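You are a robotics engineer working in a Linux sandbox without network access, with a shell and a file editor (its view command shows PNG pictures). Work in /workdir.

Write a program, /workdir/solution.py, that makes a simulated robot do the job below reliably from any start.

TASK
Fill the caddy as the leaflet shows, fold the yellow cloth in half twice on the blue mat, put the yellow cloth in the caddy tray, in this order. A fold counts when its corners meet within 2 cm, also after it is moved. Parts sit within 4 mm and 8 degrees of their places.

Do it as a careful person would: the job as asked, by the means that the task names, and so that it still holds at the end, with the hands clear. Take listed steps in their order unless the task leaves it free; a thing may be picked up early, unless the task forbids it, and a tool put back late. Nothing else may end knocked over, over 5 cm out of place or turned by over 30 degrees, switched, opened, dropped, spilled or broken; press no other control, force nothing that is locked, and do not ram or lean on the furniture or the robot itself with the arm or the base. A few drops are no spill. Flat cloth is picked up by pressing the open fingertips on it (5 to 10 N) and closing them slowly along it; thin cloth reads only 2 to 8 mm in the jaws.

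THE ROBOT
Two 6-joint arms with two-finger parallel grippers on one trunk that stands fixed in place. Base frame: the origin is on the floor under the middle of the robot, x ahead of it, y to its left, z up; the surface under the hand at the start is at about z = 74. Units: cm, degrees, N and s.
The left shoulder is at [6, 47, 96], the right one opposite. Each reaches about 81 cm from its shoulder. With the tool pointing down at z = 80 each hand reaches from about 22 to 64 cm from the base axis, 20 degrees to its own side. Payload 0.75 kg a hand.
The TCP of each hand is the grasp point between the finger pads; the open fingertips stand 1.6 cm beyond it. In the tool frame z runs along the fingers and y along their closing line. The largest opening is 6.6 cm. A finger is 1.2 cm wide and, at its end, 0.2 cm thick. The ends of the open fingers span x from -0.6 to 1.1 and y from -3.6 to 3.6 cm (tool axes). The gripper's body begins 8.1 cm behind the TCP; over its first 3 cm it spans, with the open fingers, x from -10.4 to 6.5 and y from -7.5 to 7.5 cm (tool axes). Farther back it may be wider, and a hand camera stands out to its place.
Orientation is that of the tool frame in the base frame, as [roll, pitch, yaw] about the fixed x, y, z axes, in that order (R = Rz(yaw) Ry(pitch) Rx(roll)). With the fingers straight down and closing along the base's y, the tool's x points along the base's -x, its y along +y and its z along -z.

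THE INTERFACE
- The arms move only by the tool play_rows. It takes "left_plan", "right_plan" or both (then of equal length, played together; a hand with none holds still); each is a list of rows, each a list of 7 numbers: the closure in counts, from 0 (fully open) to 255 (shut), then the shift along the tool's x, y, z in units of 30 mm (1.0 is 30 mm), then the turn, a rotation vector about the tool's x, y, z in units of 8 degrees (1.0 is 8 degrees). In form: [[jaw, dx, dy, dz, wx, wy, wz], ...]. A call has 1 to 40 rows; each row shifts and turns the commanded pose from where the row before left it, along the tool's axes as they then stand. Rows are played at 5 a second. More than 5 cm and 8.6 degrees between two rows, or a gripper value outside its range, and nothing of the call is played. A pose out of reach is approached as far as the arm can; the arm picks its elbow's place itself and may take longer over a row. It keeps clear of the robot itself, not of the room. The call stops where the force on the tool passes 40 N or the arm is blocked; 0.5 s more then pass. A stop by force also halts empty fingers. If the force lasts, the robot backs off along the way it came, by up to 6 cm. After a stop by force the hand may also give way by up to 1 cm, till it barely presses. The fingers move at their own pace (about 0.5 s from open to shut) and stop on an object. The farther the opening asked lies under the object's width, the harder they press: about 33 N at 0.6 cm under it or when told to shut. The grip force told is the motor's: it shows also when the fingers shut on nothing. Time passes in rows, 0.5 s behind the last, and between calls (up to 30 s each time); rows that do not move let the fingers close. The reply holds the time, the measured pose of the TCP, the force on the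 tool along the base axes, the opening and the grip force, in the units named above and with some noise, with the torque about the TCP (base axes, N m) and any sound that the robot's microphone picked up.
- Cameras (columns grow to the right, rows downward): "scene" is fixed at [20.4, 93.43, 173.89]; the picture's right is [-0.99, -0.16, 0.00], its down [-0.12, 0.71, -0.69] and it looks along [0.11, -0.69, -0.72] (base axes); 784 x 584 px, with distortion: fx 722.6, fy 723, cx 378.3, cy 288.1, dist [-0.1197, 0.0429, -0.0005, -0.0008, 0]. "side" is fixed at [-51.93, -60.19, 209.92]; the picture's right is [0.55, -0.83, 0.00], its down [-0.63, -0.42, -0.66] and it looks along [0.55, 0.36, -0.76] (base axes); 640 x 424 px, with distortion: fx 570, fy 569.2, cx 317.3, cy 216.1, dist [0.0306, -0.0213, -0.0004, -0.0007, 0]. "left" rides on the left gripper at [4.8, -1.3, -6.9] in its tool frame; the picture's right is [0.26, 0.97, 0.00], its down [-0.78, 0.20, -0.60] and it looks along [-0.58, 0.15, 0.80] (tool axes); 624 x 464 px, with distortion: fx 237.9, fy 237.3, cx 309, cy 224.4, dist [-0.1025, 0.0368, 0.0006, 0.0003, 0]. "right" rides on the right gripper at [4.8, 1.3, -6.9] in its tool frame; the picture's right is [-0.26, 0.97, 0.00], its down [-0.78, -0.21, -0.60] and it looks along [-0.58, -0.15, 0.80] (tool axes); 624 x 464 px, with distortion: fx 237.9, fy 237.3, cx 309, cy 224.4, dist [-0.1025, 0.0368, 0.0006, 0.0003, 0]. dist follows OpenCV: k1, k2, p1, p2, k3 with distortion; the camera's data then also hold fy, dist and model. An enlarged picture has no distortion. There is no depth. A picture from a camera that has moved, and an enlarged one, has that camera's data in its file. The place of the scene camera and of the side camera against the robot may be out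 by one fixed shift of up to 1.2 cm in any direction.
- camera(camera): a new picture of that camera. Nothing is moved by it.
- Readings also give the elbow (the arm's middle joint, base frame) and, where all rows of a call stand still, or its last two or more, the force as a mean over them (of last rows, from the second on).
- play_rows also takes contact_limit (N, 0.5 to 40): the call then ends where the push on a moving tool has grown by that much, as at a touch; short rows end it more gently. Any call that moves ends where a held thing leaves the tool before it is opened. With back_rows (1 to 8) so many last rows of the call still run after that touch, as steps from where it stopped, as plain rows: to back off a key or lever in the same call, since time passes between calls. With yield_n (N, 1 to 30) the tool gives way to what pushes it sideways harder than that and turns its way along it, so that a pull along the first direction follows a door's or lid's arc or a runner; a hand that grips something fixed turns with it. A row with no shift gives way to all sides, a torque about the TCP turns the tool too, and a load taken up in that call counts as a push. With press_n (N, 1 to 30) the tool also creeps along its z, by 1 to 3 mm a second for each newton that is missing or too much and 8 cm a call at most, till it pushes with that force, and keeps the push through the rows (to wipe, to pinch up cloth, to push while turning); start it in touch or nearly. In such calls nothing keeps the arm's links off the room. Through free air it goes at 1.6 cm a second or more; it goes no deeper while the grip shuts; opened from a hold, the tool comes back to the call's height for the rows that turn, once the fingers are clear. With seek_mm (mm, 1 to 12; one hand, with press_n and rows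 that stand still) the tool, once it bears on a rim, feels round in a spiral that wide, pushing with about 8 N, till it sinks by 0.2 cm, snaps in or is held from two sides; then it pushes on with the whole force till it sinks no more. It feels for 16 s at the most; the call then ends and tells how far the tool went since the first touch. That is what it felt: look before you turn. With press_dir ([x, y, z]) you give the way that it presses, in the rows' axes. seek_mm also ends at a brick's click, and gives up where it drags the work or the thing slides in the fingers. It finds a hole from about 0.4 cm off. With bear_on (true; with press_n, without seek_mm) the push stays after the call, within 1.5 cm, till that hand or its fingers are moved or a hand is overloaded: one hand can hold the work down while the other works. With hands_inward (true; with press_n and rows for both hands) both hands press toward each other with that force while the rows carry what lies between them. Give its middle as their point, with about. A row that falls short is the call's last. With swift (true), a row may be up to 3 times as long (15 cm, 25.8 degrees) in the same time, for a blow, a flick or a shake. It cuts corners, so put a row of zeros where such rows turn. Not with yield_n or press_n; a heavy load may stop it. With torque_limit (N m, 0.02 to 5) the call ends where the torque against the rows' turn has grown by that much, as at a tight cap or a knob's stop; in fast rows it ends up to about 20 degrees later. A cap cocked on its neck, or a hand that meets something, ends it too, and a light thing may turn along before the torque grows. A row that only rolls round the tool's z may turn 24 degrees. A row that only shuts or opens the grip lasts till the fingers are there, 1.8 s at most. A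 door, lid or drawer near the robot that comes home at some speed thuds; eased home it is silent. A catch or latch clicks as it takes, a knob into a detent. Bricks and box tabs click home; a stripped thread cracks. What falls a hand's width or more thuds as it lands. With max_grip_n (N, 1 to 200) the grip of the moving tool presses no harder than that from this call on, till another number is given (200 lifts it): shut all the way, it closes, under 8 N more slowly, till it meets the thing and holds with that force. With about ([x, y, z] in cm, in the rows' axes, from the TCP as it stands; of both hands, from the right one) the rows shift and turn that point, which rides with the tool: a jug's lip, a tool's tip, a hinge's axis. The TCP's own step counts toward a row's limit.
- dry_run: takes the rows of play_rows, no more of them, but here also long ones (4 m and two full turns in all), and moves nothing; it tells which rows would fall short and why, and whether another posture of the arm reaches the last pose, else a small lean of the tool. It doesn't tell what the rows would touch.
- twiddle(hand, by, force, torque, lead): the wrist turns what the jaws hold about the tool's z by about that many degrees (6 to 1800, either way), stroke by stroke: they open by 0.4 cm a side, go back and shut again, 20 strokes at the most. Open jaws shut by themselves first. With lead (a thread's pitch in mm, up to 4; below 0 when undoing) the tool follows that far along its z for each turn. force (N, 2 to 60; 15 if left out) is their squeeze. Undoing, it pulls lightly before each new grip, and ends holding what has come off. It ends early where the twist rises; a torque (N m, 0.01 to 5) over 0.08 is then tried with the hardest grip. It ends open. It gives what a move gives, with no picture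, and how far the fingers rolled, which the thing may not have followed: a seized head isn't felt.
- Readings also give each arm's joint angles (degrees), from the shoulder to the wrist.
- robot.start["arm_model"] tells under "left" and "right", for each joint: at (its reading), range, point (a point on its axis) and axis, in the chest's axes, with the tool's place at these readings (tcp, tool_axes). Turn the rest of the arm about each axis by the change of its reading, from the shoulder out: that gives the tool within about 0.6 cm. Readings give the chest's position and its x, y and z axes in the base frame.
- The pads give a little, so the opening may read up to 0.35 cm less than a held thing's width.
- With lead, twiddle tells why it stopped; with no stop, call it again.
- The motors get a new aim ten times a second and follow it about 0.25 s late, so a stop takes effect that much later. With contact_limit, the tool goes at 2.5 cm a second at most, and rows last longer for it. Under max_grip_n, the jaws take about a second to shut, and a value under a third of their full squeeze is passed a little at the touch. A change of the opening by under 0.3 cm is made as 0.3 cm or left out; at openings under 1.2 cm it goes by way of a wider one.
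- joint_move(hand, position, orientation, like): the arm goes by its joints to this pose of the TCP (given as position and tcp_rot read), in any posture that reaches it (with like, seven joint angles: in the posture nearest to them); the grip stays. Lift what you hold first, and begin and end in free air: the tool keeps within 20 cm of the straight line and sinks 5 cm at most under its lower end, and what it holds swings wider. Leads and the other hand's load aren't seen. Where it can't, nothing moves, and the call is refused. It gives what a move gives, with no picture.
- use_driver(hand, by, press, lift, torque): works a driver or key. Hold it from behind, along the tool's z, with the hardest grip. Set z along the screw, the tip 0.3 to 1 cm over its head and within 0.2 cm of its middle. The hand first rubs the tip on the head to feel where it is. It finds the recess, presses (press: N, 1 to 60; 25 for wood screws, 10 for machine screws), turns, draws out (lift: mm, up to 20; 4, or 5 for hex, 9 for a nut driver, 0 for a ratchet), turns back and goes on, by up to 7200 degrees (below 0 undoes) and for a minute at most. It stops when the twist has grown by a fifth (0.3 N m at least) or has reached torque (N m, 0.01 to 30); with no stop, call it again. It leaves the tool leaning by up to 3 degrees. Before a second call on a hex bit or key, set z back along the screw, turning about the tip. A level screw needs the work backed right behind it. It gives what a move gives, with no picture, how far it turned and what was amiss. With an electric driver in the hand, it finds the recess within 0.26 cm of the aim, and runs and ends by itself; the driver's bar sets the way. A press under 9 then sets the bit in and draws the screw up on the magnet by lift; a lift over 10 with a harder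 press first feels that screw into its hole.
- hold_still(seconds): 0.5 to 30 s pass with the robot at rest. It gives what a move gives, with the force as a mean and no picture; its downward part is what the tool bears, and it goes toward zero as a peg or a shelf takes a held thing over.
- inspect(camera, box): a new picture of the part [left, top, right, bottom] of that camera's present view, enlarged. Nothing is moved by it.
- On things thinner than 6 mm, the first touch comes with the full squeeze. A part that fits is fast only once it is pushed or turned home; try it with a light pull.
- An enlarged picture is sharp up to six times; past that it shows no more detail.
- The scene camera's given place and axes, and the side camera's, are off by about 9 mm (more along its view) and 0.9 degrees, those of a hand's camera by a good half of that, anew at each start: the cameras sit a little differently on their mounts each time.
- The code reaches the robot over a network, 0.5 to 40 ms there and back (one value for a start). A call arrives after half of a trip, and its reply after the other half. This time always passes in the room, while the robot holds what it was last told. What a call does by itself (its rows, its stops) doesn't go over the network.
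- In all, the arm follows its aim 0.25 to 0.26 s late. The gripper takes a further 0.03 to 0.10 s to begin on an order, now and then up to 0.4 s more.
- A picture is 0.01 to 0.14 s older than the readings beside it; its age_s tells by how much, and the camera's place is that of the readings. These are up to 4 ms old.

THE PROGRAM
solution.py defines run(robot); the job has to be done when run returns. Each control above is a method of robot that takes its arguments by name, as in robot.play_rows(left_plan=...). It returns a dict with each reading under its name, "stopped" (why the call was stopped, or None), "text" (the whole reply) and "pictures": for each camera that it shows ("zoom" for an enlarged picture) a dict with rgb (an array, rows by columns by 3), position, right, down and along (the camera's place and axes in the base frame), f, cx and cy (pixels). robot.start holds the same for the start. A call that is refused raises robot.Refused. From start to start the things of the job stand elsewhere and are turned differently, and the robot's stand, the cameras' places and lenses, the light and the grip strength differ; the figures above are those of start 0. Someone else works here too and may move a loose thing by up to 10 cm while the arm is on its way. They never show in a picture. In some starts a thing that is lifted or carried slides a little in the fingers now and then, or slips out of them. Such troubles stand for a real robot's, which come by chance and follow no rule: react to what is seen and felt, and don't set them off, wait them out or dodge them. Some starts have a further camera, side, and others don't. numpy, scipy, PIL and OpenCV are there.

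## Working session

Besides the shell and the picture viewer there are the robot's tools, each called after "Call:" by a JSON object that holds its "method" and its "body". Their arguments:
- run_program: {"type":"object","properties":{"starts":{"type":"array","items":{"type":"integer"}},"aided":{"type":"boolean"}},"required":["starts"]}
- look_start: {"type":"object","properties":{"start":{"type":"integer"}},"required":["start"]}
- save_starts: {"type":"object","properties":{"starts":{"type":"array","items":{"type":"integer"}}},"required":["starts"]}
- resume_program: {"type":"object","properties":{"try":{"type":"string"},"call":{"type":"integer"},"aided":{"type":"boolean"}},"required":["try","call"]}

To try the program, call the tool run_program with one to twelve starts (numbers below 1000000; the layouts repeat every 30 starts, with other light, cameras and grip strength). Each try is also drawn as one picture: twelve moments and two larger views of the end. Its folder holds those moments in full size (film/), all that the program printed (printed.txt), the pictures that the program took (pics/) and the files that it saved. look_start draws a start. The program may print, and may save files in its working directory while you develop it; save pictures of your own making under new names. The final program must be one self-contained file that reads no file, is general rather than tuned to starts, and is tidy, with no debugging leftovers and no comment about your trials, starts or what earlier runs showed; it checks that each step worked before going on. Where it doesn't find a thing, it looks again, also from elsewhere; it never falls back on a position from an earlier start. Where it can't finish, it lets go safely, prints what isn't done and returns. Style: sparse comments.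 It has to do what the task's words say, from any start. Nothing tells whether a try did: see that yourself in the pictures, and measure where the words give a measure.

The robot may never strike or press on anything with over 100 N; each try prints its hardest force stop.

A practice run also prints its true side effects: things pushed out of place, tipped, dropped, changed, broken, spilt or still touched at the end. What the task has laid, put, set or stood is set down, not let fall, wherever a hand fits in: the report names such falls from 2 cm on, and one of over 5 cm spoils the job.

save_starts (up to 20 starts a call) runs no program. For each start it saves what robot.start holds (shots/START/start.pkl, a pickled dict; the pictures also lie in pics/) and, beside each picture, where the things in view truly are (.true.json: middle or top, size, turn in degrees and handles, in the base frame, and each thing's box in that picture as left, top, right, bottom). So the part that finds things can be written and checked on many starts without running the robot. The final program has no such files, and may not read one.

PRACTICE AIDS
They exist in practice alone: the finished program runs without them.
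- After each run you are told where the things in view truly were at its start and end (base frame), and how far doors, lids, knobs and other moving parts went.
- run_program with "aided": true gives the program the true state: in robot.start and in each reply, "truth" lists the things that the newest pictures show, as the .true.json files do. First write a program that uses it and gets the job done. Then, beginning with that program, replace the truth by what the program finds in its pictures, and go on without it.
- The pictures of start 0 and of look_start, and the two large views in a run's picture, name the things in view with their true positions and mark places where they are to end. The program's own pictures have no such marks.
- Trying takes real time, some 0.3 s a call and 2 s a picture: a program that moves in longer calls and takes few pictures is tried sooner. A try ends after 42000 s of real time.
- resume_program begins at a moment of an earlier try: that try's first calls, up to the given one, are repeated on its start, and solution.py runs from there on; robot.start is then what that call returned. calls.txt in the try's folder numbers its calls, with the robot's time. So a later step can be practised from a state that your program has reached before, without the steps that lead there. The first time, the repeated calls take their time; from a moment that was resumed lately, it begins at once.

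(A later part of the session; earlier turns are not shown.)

```bash
cd /workdir; ls; wc -l src/*.py
```

```text
__pycache__
dev
pics
runs
shots
solution.py
src
start0
view
  315 src/p1_core.py
  114 src/p2_view.py
  258 src/p3_survey.py
  110 src/p4_items.py
   78 src/p4b_table.py
  255 src/p5_caddy.py
  216 src/p6_cloth.py
  510 src/p7_fold.py
 1856 total
```

```bash
cd /workdir; cat src/p1_core.py src/p2_view.py
```

```text
"""Fill the caddy, fold the yellow cloth twice on the mat and lay it in the caddy's tray.

Lengths are in cm and angles in degrees. A tool pose is [x, y, z, lean_x, lean_y, spin]:
the fingers point down, are spun about the vertical and then lean toward (lean_x, lean_y).
"""
from collections import namedtuple
from contextlib import suppress
from itertools import product

import cv2
import numpy as np
from scipy import ndimage
from scipy.spatial import KDTree
from scipy.spatial.transform import Rotation

TABLE = 74.0
MAT_TOP = TABLE + 0.15
MAT_SIZE = np.array([40.0, 37.0])
MAT_COLOUR = np.float32([74, 104, 135])
CADDY_SIZE = np.array([24.0, 26.8])
WALL_TOP = TABLE + 2.2
RIM = TABLE + 3.0
FLOOR = TABLE + 0.4
WELL_ROW = 10.4
STAND_FRONT, STAND_TOP = 17.5, 83.0

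# In the leaflet's order. Each is a round body with a cap; well is its place along the caddy's row.
Item = namedtuple("Item", "name colour label width shoulder cap cap_width height well")
ITEMS = (
    Item("air duster", "red", "red", 4.4, 9.6, "red", 1.4, 11.8, -8.6),
    Item("putty pot", "green", "green", 3.8, 5.6, "green", 3.8, 5.6, -3.2),
    Item("screen spray", "teal", "teal", 3.2, 7.8, "white", 1.7, 10.6, 1.6),
    Item("swab tube", "white", "dark", 2.7, 8.1, "white", 2.7, 8.1, 5.9),
    Item("keyboard brush", "orange", "orange", 2.2, 5.4, "dark", 1.8, 7.7, 9.7),
)


class Trouble(Exception):
    """A step did not work."""


# ---------------------------------------------------------------- geometry

def first(pair):
    return pair[0]


def norm(v):
    return np.linalg.norm(v, axis=-1)


def unit(v):
    return np.asarray(v) / np.maximum(norm(v), 1e-9)[..., None]


def heading(angle):
    return np.stack([np.cos(np.radians(angle)), np.sin(np.radians(angle))], -1)


def bearing(v):
    return np.degrees(np.arctan2(v[..., 1], v[..., 0]))


def left_of(v):
    return np.stack([-v[..., 1], v[..., 0]], -1)


def wrap(angle, period=360):
    return (angle + period / 2) % period - period / 2


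def at_height(xy, z):
    xy = np.asarray(xy, float)[..., :2]
    return np.concatenate([xy, np.broadcast_to(np.asarray(z)[..., None], xy[..., :1].shape)], -1)


def placed(place, points):
    """Points of a thing that stands at place = [x, y, yaw], in the base frame."""
    points = np.array(points, float)
    ex = heading(place[2])
    points[..., :2] = place[:2] + points[..., :1] * ex + points[..., 1:2] * left_of(ex)
    return points


def rot(vector):
    return Rotation.from_rotvec(np.radians(vector)).as_matrix()


def frame(position, axes):
    out = np.zeros(np.shape(axes)[:-2] + (4, 4))
    out[..., :3, :3], out[..., :3, 3], out[..., 3, 3] = axes, position, 1
    return out


def pose(xy, z, spin, lean=(0, 0)):
    return np.array([xy[0], xy[1], z, lean[0], lean[1], spin], float)


def shifted(tool, xy=(0, 0), z=0):
    return tool + [xy[0], xy[1], z, 0, 0, 0]


def pose_frame(tool):
    return frame(tool[:3], rot([tool[4], -tool[3], 0]) @ rot([0, 0, tool[5]]) @ np.diag([-1, 1, -1]))


def frame_pose(matrix):
    along = matrix[:3, 2]
    lean = unit(along[:2]) * np.degrees(np.arctan2(norm(along[:2]), -along[2]))
    spin = bearing(-rot([-lean[1], lean[0], 0]) @ matrix[:3, 0])
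    return np.r_[matrix[:3, 3], lean, spin]


def robust_fit(misfit, start, mean, spread, noise, rounds=6):
    """Gauss-Newton with a Gaussian prior and Cauchy weights. Gives the fit and its covariance."""
    x = np.array(start, float)
    prior = 1 / np.asarray(spread, float) ** 2
    for _ in range(rounds):
        r = misfit(x)
        slope = np.stack([(misfit(x + 1e-3 * e) - r) / 1e-3 for e in np.eye(len(x))], 1)
        step = np.zeros(len(x))
        for _ in range(4):
            left = r + slope @ step
            scale = 2 * max(noise, np.median(np.abs(left)))
            weight = 1 / (1 + (left / scale) ** 2) / noise ** 2
            normal = slope.T @ (weight[:, None] * slope) + np.diag(prior)
            step = -np.linalg.solve(normal, slope.T @ (weight * r) + prior * (x - mean))
        x += step
        if np.abs(slope @ step).max() < 0.1 * noise:
            break
    return x, np.linalg.inv(normal)


# ---------------------------------------------------------------- arms

class Arm:
    """One arm. Its poses are true ones: the readings corrected by the fitted errors."""

    UPPER, CRANK, FORE, HAND = 30.585, 11.227, 30.0, 19.98
    OPEN = 6.6
    FRICTION = np.array([0.15, 1.0, 0.4, 0.2, 0.25, 0.15])
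    # joint zeros, shift and tilt of the base, shift and turn of the camera
    ERROR_SPREAD = np.array([1, 1, 1, 3, 3, 3, .5, .5, .15, .3, .3, .6, .6, .6, .4, .4, .4])

    def __init__(self, robot, name):
        self.robot, self.name = robot, name
        self.side = 1 if name == "left" else -1
        self.shoulder = np.array([6.0, 47.0 * self.side, 96.0])
        self.error = np.zeros(len(self.ERROR_SPREAD))
        self.balance = np.ones(3, np.float32)
        self.lead = np.zeros(6)
        self.note(robot.start)
        self.opening = self.OPEN if self.grip < 5 else 0.0

    def note(self, reply):
        def read(key):
            return np.array(reply[f"{self.name}_{key}"], float)
        self.joints = np.delete(read("joint angles"), 2)
        self.joints[[0, 3, 5]] *= -self.side
        self.reading = frame(read("position"),
                             Rotation.from_euler("xyz", read("tcp_rot"), degrees=True).as_matrix())
        self.gap, self.grip, self.force = read("finger_gap"), read("grasp_force"), read("force")

    def chain(self, joints):
        waist, upper, elbow, twist, pitch, roll = np.moveaxis(np.radians(joints), -1, 0)
        bent, fore = upper + np.radians(self.CRANK), upper + elbow
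        out = self.UPPER * np.sin(bent) + self.FORE * np.sin(fore)
        up = self.UPPER * np.cos(bent) + self.FORE * np.cos(fore)
        axes = (Rotation.from_euler("ZY", np.stack([waist, fore], -1))
                * Rotation.from_euler("ZYZ", np.stack([twist, pitch, roll], -1))).as_matrix()
        wrist = self.shoulder + np.stack([out * np.cos(waist), out * np.sin(waist), up], -1)
        return frame(wrist + self.HAND * axes[..., 2], axes)

    def base(self, error):
        tilt = rot([error[9], error[10], 0])
        return frame(self.shoulder + error[6:9] - tilt @ self.shoulder, tilt)

    def corrected(self, joints, reading, error):
        return (self.base(error) @ self.chain(joints + error[:6])
                @ np.linalg.inv(self.chain(joints)) @ reading)

    def camera(self, joints, reading, error):
        return self.corrected(joints, reading, error) @ frame(error[11:14], rot(error[14:]))

    @property
    def tool(self):
        return self.corrected(self.joints, self.reading, self.error)

    @property
    def pose(self):
        return self.unwound(frame_pose(self.tool))

    def outward(self, point):
        return unit(np.asarray(point)[..., :2] - self.shoulder[:2])

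    def unwound(self, tool):
        ahead = bearing(self.outward(tool))
        return np.r_[tool[:5], ahead + wrap(tool[5] - ahead)]

    def stretch(self, tool):
        """How far the wrist is from the shoulder in this pose."""
        target = np.linalg.inv(self.base(self.error)) @ pose_frame(tool)
        return norm(target[:3, 3] - self.HAND * target[:3, 2] - self.shoulder)

    def joints_for(self, tool):
        target = np.linalg.inv(self.base(self.error)) @ pose_frame(tool)
        wrist = target[:3, 3] - self.HAND * target[:3, 2] - self.shoulder
        a, b, c = self.UPPER, self.FORE, min(norm(wrist), self.UPPER + self.FORE - 0.02)
        waist = bearing(wrist)
        upper = np.degrees(np.arctan2(norm(wrist[:2]), wrist[2])
                           - np.arccos((a * a + c * c - b * b) / (2 * a * c))) - self.CRANK
        elbow = np.degrees(np.arccos((c * c - a * a - b * b) / (2 * a * b))) + self.CRANK
        hand = rot([0, -upper - elbow, 0]) @ rot([0, 0, -waist]) @ target[:3, :3]
        twist = bearing(hand[:, 2])
        hand = rot([0, 0, -twist]) @ hand
        pitch, roll = np.degrees(np.arctan2([hand[0, 2], hand[1, 0]], [hand[2, 2], hand[1, 1]]))
        return np.array([waist, upper, elbow, twist, pitch, roll]) - self.error[:6]

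    def reaches(self, tool, stretch=59.0):
        joints = self.joints_for(tool)
        return (22 < self.stretch(tool) < stretch and 12 < joints[4] < 120
                and abs(joints[3]) < 140 and abs(joints[5]) < 165)

    def turning(self, start, end, count):
        """Poses on which each joint turns evenly, so that the wrist never passes through straight."""
        joints = np.linspace(self.joints_for(start), self.joints_for(end), count + 1)[1:] + self.error[:6]
        return [frame_pose(matrix) for matrix in self.base(self.error) @ self.chain(joints)]

    def leg(self, start, end, count):
        line = list(np.linspace(start, end, count + 1)[1:])
        return line if min(self.joints_for(tool)[4] for tool in line) > 10 else self.turning(start, end, count)

    def aims(self, path):
        """Joint aims for a path, each running ahead by what the joint's friction holds back."""
        joints = np.unwrap([self.joints_for(tool) for tool in [self.pose, *path]], period=360, axis=0)
        aims = [joints[0] + self.lead]
        for before, after in zip(joints, joints[1:]):
            self.lead = np.clip(self.lead + 3 * (after - before), -self.FRICTION, self.FRICTION)
            aims.append(after + self.lead)
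        return np.array(aims)

    def row(self, step=(0, 0, 0, 0, 0, 0)):
        return [float(np.clip(255 * (1 - self.opening / self.OPEN), 0, 255)), *map(float, step)]

    def play(self, rows, **options):
        reply = self.robot.play_rows(**{f"{self.name}_plan": rows}, **options)
        self.note(reply)
        return reply

    def move(self, *stops, step=4.0, **options):
        poses, path = [self.pose, *map(self.unwound, stops)], []
        for start, end in zip(poses, poses[1:]):
            path += self.leg(start, end, row_count(end - start, step))
        return follow({self: path}, **options)

    def swing(self, tool, wait=1):
        count = int(np.abs(self.joints_for(tool) - self.joints_for(self.pose)).max() / 8) + 1
        return follow({self: self.turning(self.pose, tool, count)}, wait=wait)

    def untangle(self):
        """Go back to the first posture if the wrist has flipped over."""
        if self.joints[4] < 0 or abs(self.joints[3]) > 150:
            self.play([self.row([*self.tool[2, :3], 0, 0, 0])] * 4)
            home = [list(self.robot.start[f"{self.name}_{key}"]) for key in ("position", "tcp_rot", "joint angles")]
            self.note(self.robot.joint_move(hand=self.name, position=home[0], orientation=home[1], like=home[2]))

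    def settle(self, tool, within=0.12, tries=8, point=(0, 0, 0), height=None):
        """Correct until the given point of the tool is where this pose would have it."""
        for _ in range(tries):
            off = ((self.tool - pose_frame(tool)) @ [*point, 1])[:3]
            if norm(off[:2]) < within and abs(off[2]) < (height or 2 * within):
                return True
            self.move(tool, wait=1)
        return False

    def press(self, rows, force, **options):
        down = [float(part) for part in -self.tool[2, :3]]
        return self.play(rows, press_n=force, press_dir=down, **options)

    def jaws(self, opening, rows=1, wait=2, **options):
        plan = []
        for self.opening in np.linspace(self.opening, opening, rows + 1)[1:]:
            plan.append(self.row())
        return self.play(plan + [self.row()] * wait, **options)


def row_count(ways, step):
    return np.maximum(norm(ways[..., :3]) / step, norm(ways[..., 3:]) / 7).astype(int) + 1


def steps_between(frames):
    local = np.linalg.inv(frames[:-1]) @ frames[1:]
    turns = Rotation.from_matrix(local[:, :3, :3]).as_rotvec(degrees=True)
    return np.c_[local[:, :3, 3] / 3, turns / 8]


def follow(paths, wait=0, **options):
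    """Move one or both arms along paths of equal length. Gives why it stopped, or None."""
    aims = {arm: arm.aims(path) for arm, path in paths.items()}
    steps = np.array([steps_between(arm.chain(aim)) for arm, aim in aims.items()])
    turns = np.abs(np.diff(list(aims.values()), axis=1)).max(-1)
    parts = np.max([norm(steps[..., :3]) / 1.6, norm(steps[..., 3:]), turns / 25], (0, 1)).astype(int) + 1
    plans = {}
    for arm, aim in aims.items():
        fine = [aim[:1]] + [np.linspace(a, b, n + 1)[1:] for a, b, n in zip(aim, aim[1:], parts)]
        rows = [arm.row(step) for step in steps_between(arm.chain(np.concatenate(fine)))]
        plans[f"{arm.name}_plan"] = rows + [arm.row()] * wait
    for row in range(0, parts.sum() + wait, 40):
        reply = arm.robot.play_rows(**{k: rows[row:row + 40] for k, rows in plans.items()}, **options)
        for arm in paths:
            arm.note(reply)
        if reply["stopped"]:
            return reply["stopped"]
    return None


# ---------------------------------------------------------------- pictures

def sample(image, pixels):
    flat = np.asarray(pixels, np.float32).reshape(-1, 2)
    padded = np.resize(flat, (len(flat) // 1024 + 1, 1024, 2))
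    values = cv2.remap(np.asarray(image, np.float32), padded, None, cv2.INTER_LINEAR)
    values = values.reshape((-1,) + image.shape[2:])[:len(flat)]
    return values.reshape(np.shape(pixels)[:-1] + image.shape[2:])


def disc(radius):
    y, x = np.mgrid[-int(radius):int(radius) + 1, -int(radius):int(radius) + 1]
    return (np.hypot(x, y) <= radius).astype(np.uint8)


def grid(centre, half, cell):
    ticks = np.arange(-round(half / cell), round(half / cell) + 1) * cell
    return np.stack(np.meshgrid(centre[0] + ticks, centre[1] + ticks), -1)


class View:
    """A picture from a hand's camera."""

    def __init__(self, arm, picture):
        self.arm, self.joints = arm, arm.joints
        axes = Rotation.from_matrix(np.transpose([picture[k] for k in ("right", "down", "along")]))
        self.reading = frame(picture["position"], axes.as_matrix())
        self.focal = np.array([picture["f"], picture.get("fy", picture["f"])])
        self.centre = np.array([picture["cx"], picture["cy"]])
        self.dist = np.array(picture.get("dist", np.zeros(5)), float)
        self.raw = cv2.GaussianBlur(np.asarray(picture["rgb"], np.float32), (0, 0), 0.7)
        self.size = np.array(self.raw.shape[1::-1])
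        self.masks = {}

    @property
    def rgb(self):
        return self.raw * self.arm.balance

    @property
    def frame(self):
        return self.arm.camera(self.joints, self.reading, self.arm.error)

    def project(self, points, camera=None):
        camera = self.frame if camera is None else camera
        local = (points - camera[:3, 3]) @ camera[:3, :3]
        x, y = np.moveaxis(np.clip(local[..., :2] / np.maximum(local[..., 2:], 0.01), -4, 4), -1, 0)
        k1, k2, p1, p2 = self.dist[:4]
        r = x * x + y * y
        gain = 1 + k1 * r + k2 * r * r + 2 * (p1 * y + p2 * x)
        return np.stack([x * gain + p2 * r, y * gain + p1 * r], -1) * self.focal + self.centre

    def rays(self, pixels):
        """Undistorted directions in the camera's axes, with z = 1."""
        seen = (np.asarray(pixels, float) - self.centre) / self.focal
        rays = at_height(seen, 1.0)
        for _ in range(12):
            rays[..., :2] += 0.8 * (seen - (self.project(rays, np.eye(4)) - self.centre) / self.focal)
        return rays

    def on_level(self, pixels, z):
        camera = self.frame
        rays = self.rays(pixels) @ camera[:3, :3].T
        return (camera[:3, 3] + rays * (z - camera[2, 3]) / rays[..., 2:])[..., :2]

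    def shows(self, pixels, margin=2):
        return ((pixels >= margin) & (pixels <= self.size - 1 - margin)).all(-1)

    def mask(self, colour):
        if self.masks.get(colour, (None,))[0] is not self.arm.balance:
            self.masks[colour] = self.arm.balance, self.classify(colour)
        return self.masks[colour][1]

    def classify(self, colour):
        r, g, b = np.moveaxis(np.log(self.rgb + 8), -1, 0)
        red, blue, light = r - g, b - g, self.rgb.max(-1)
        grey = (np.abs(red - 0.08) < 0.25) & (np.abs(blue + 0.03) < 0.27)
        return {
            "blue": lambda: (blue - red > 0.4) & (red < -0.15) & (blue > 0.12),
            "wood": lambda: (red + 0.45 * blue > 0.08) & (red < 0.6) & (blue < -0.1),
            "straw": lambda: (red + 0.42 * blue < 0.06) & (np.abs(red - 0.25) < 0.25) & (blue < -0.24),
            "yellow": lambda: self.mask("straw") & ((light > 150) | (blue < -0.6)),
            "red": lambda: (red > 0.6) & (blue > -0.35),
            "green": lambda: (red < -0.12) & (blue < -0.3),
            "teal": lambda: (red < -0.35) & (np.abs(blue) < 0.25),
            "orange": lambda: (red > 0.42) & (blue < -0.48),
            "white": lambda: grey & (light > 150),
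            "dark": lambda: grey & (light < 125),
        }[colour]()

    def tint(self, colour):
        return self.rgb @ np.float32({
            "red": (1, -0.5, -0.5), "green": (-0.6, 1.3, -0.7), "teal": (-1, 0.5, 0.5),
            "white": (0.2, 0.2, 0.2), "orange": (0.8, 0, -0.8)}[colour])


def look(arm):
    return View(arm, arm.robot.camera(camera=arm.name)["pictures"][arm.name])


def magnify(view, point, radius):
    """An enlarged picture of what lies within the radius of the point."""
    half = radius * view.focal[0] / norm(point - view.frame[:3, 3])
    centre = np.clip(view.project(point), half, view.size - half)
    box = [int(edge) for edge in (*(centre - half), *(centre + half))]
    return View(view.arm, view.arm.robot.inspect(camera=view.arm.name, box=box)["pictures"]["zoom"])


def facing(point, distance, spin, lean=(0, 0)):
    """The pose from which the hand's camera sees the point clear of the fingers."""
    tool = pose(point, point[2], spin, lean)
    tool[:3] -= pose_frame(tool)[:3, :3] @ [4.8 - 0.2 * distance, 0, distance - 6.9]
    return tool
```

```bash
cd /workdir; cat src/p6_cloth.py
```

```text
# ---------------------------------------------------------------- seeing and holding cloth

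CLOTH = 29.5
TIP = 1.6

Corner = namedtuple("Corner", "point inward blunt")
# Its corners go round from the near right by the far right; tips are the rim's nearest points to them.
Outline = namedtuple("Outline", "corners tips sides yaw")


class Patch:
    """The cloth as it lies on the table, seen from above."""

    CELL = 0.15

    def __init__(self, views, near, level=MAT_TOP + 0.3, grounds=("blue", "wood")):
        spots = grid(near, 45, self.CELL)
        yellow, ground = np.zeros((2,) + spots.shape[:2], bool)
        for view in views:
            pixels = view.project(at_height(spots, level))
            yellow |= sample(view.mask("yellow"), pixels) > 0.5
            ground |= sample(sum(map(view.mask, grounds)) > 0, pixels) > 0.5
        ground = cv2.morphologyEx(np.uint8(ground), cv2.MORPH_OPEN, disc(2)) > 0
        mask = ndimage.binary_fill_holes(largest(cv2.morphologyEx(np.uint8(yellow & ~ground), cv2.MORPH_CLOSE, disc(2))))
        self.points, self.area = spots[mask], mask.sum() * self.CELL ** 2
        if self.area < 15:
            raise Trouble("the cloth is not in view")
        columns, rows = cv2.findContours(np.uint8(mask), cv2.RETR_EXTERNAL, cv2.CHAIN_APPROX_NONE)[0][0][:, 0].T
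        self.middle, self.rim = self.points.mean(0), spots[rows, columns]
        self.bare = cv2.dilate(np.uint8(ground), disc(5))[rows, columns] > 0
        self.tree = KDTree(self.points)

    def inward(self, point, radius=4):
        return unit(self.points[self.tree.query_ball_point(point, radius)].mean(0) - point)

    def corner(self, way, near=None, span=np.inf):
        """Where the rim's sides meet. Blunt tells how unlike a square corner it is: 1 is 12 degrees or 0.6 cm amiss."""
        point = self.farthest(way, near, span)
        rim = np.roll(self.rim, -norm(self.rim - point).argmin(), 0) - point
        sides = [side[np.abs(np.maximum.accumulate(norm(side)) - 3.7) < 2] for side in (rim, rim[::-1])]
        if min(map(len, sides)) < 5:
            return Corner(point, -unit(way), np.inf)
        ways = np.array([unit((norm(side) - norm(side).mean()) @ side) for side in sides])
        normals = left_of(ways)
        vertex = np.linalg.lstsq(normals, [side.mean(0) @ n for side, n in zip(sides, normals)], rcond=None)[0]
        blunt = max(abs(np.degrees(np.arcsin(ways[0] @ ways[1]))) / 12, (norm(rim - vertex).min() - 0.2) / 0.6)
        if blunt > 1.5:
            return Corner(point, self.inward(point), blunt)
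        return Corner(point + vertex, unit(ways.sum(0)), blunt)

    def farthest(self, way, near=None, span=np.inf):
        rim = self.rim if near is None else self.rim[self.bare & (norm(self.rim - near) < span)]
        if not len(rim):
            raise Trouble("the cloth's corner is not where it was")
        return rim[rim @ unit(way) > (rim @ unit(way)).max() - 0.1].mean(0)

    def outline(self, yaw):
        """The four straight sides that fit the rim."""
        yaw += wrap(cv2.minAreaRect(np.float32(self.rim))[2] - yaw, 90)
        ends, lines = [self.farthest(heading(yaw + turn)) for turn in (-135, -45, 45, 135, -135)], []
        for start, end in zip(ends, ends[1:]):
            along, aside = local(np.r_[(start + end) / 2, bearing(end - start)], self.rim).T
            side = self.rim[(np.abs(along) < 0.4 * norm(end - start)) & (aside < 4)]
            line = cv2.fitLine(np.float32([start, *side, end]), cv2.DIST_HUBER, 0.3, 0.01, 0.01)[:, 0]
            lines.append(np.cross([*line[2:], 1], [*line[:2], 0]) * np.sign(line[:2] @ (end - start)))
        corners = np.cross(np.roll(lines, 1, 0), lines)
        corners = corners[:, :2] / np.maximum(corners[:, 2:], 0.01)
        tips = np.array([self.rim[norm(self.rim - corner).argmin()] for corner in corners])
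        return Outline(corners, tips, norm(np.roll(corners, -1, 0) - corners), yaw)


def largest(mask):
    labels, _ = ndimage.label(mask)
    return labels == 1 + np.bincount(labels.ravel(), minlength=2)[1:].argmax()


def lowest_corner(views, grip):
    """A point a little above the lowest one of the cloth that hangs from the grip."""
    heights = np.arange(max(grip[2] - 1.45 * CLOTH, RIM + 2), grip[2] - 0.3 * CLOTH, 0.3)
    spots = np.array([at_height(grid(grip, 13, 0.3), z) for z in heights])
    votes, fingers = np.zeros(spots.shape[:3]), np.all([view.mask("dark") for view in views], 0)
    for view in views:
        near = cv2.dilate(cv2.erode(np.uint8(view.mask("yellow")), disc(1)), disc(16))
        yellow = cv2.dilate(cv2.erode(near & view.mask("straw"), disc(1)), disc(3))
        votes += sample(np.maximum(yellow, 0.6 * fingers), view.project(spots))
    hull = spots[largest(votes > 2.5)]
    if len(hull) < 300:
        raise Trouble("the hanging cloth's lowest corner was not seen")
    tip = np.median(hull[hull[:, 2] < hull[0, 2] + 0.1], 0)
    return tip + 2.0 * unit(hull[norm(hull - tip) < 3.5].mean(0) - tip)


def fingertips(arm):
    return (arm.tool @ [0, 0, TIP, 1])[:3]


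def check_hold(*arms):
    for arm in arms:
        if arm.gap < 0.035:
            raise Trouble(f"the {arm.name} hand does not hold the cloth")


def hand_cloud(arm, tool):
    matrix, wrist = pose_frame(tool), backed(tool, arm.HAND)[:3]
    way = at_height(-arm.outward(wrist), 0.5)
    forearm = wrist + block((0, 12), (-3, 3), (-3, 3)) @ [way, at_height(left_of(way), 0), (0, 0, 1)]
    return np.concatenate([hand_points(arm.OPEN) @ matrix[:3, :3].T + matrix[:3, 3], forearm])


def dangling(arm, point, spin, lean=(0, 0)):
    """The pose with the fingertips at this point in the air, leaning farther out only where it must."""
    out = arm.outward(point)
    most = min(48 + 3 * (point[2] - TABLE), 90) - lean @ out
    for short in range(30):
        for tilt in sorted(np.arange(-40, max(most, 1), 3), key=abs):
            tool = backed(pose(point[:2] - short * out, point[2], spin, lean + tilt * out), TIP)
            if arm.stretch(tool) < 60 and arm.reaches(tool, 57.5 + norm(tool[3:5]) / 18):
                return tool
    raise Trouble(f"the {arm.name} hand cannot hold the cloth there")


def level(point, way, back=0):
    """The pose with level fingers that point this way, at the point or so far short of it."""
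    return backed(pose(point, point[2], way, 90 * heading(way)), back)


def rolled(point, yaw, roll=0, tilt=0):
    """The pose with the fingertips on the point and the wrist rolled to the right and tilted back."""
    axes = rot([0, 0, yaw]) @ rot([roll, 0, 0]) @ rot([0, -tilt, 0]) @ np.diag([-1, 1, -1])
    return backed(frame_pose(frame(point, axes)), TIP)


def scooping(xy, z, yaw, roll, tilt):
    """The rolled pose, half open, whose lower fingertip is this high over the mat."""
    lower = rolled(at_height(xy, MAT_TOP + 0.15 + 0.5 * np.sin(np.radians(tilt)) + z), yaw, roll, tilt)
    return np.r_[(pose_frame(lower) @ [0, 1.7, 0, 1])[:3], lower[3:]]


def sweep(stops, step=3.0, wait=1):
    """Move one or both hands through their stops, keeping time with each other."""
    legs = {arm: [arm.pose, *map(arm.unwound, poses)] for arm, poses in stops.items()}
    counts = row_count(np.diff(list(legs.values()), axis=1), step).max(0)
    paths = {arm: sum(map(arm.leg, poses, poses[1:], counts), []) for arm, poses in legs.items()}
    holders = [arm for arm in paths if arm.opening == 0 and arm.gap > 0.08]
    for _ in range(4):
        stopped = follow(paths, wait=wait)
        if not stopped:
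            return
        check_hold(*holders)
        if "left the tool" not in stopped:
            break
        done = sum(norm(np.array(path)[:, :3] - arm.pose[:3]) for arm, path in paths.items()).argmin()
        paths = {arm: path[done:] for arm, path in paths.items()}
    raise Trouble("a move was stopped")


def press(plans, force):
    """Play rows with the fingertips pressed down. Two hands must be tilted alike."""
    arm = next(iter(plans))
    reply = arm.robot.play_rows(**{f"{hand.name}_plan": rows for hand, rows in plans.items()},
                                press_n=force, press_dir=[float(part) for part in -arm.tool[2, :3]])
    for arm in plans:
        arm.note(reply)
    if reply["stopped"] and "left the tool" not in reply["stopped"]:
        raise Trouble("a hand was stopped on the cloth")


def stroke(arm, way, opening, count):
    """Rows that take the hand this way along the table while its jaws go to the opening."""
    step, rows = np.r_[at_height(way, 0) @ arm.tool[:3, :3] / 3 / count, 0, 0, 0], []
    for arm.opening in np.linspace(arm.opening, opening, count + 1)[1:]:
        rows.append(arm.row(step))
    return rows + [arm.row()]


def rocking(arm, angle):
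    return [arm.row((0, 0, 0, angle / 8, 0, 0)), arm.row()]


def slope(arm):
    """By how many degrees the fingertips are out of level."""
    return np.degrees(-arm.tool[2, 1] / arm.tool[2, 2])


def touch(tools, opening, force):
    for arm in tools:
        arm.opening = opening
    sweep({arm: [shifted(tool, z=1.5)] for arm, tool in tools.items()})
    for arm, tool in tools.items():
        arm.settle(shifted(tool, z=0.6), 0.2, 3, height=0.4)
    press({arm: [arm.row()] * 5 for arm in tools}, force)


def pinch(tools, openings):
    """Pinch up cloth, from ever wider openings until it holds. A narrow one takes only the top layer."""
    for opening in openings:
        touch(tools, opening, P['force'])
        mark('pressed', next(iter(tools)), aim=np.array([backed(t, -TIP)[:2] for t in tools.values()]))  # dev
        press({arm: rocking(arm, slope(arm)) + stroke(arm, (0, 0), 0, 6) for arm in tools}, P['force'])
        follow({arm: [shifted(arm.pose, z=z) for z in (0, 0.7, 1.4, 2.2)] for arm in tools}, wait=1)
        mark('pinched', next(iter(tools)), opening=opening, gap=[10 * arm.gap for arm in tools])  # dev
        if all(arm.gap > 0.11 for arm in tools):
            return
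    for arm in tools:
        arm.jaws(opening)
    raise Trouble("a hand does not get hold of the cloth")


def release(*arms, way=(0, 0)):
    for arm in arms:
        arm.opening = 2.5
    sweep({arm: [arm.pose] * 2 for arm in arms})
    ways = {arm: way - (2 + norm(way)) * arm.outward(arm.pose) * (arm.stretch(arm.pose) > 58) for arm in arms}
    follow({arm: [shifted(arm.pose, min(z / 4, 1) * ways[arm], z) for z in (2, 4, 7, 11)] for arm in arms})
```

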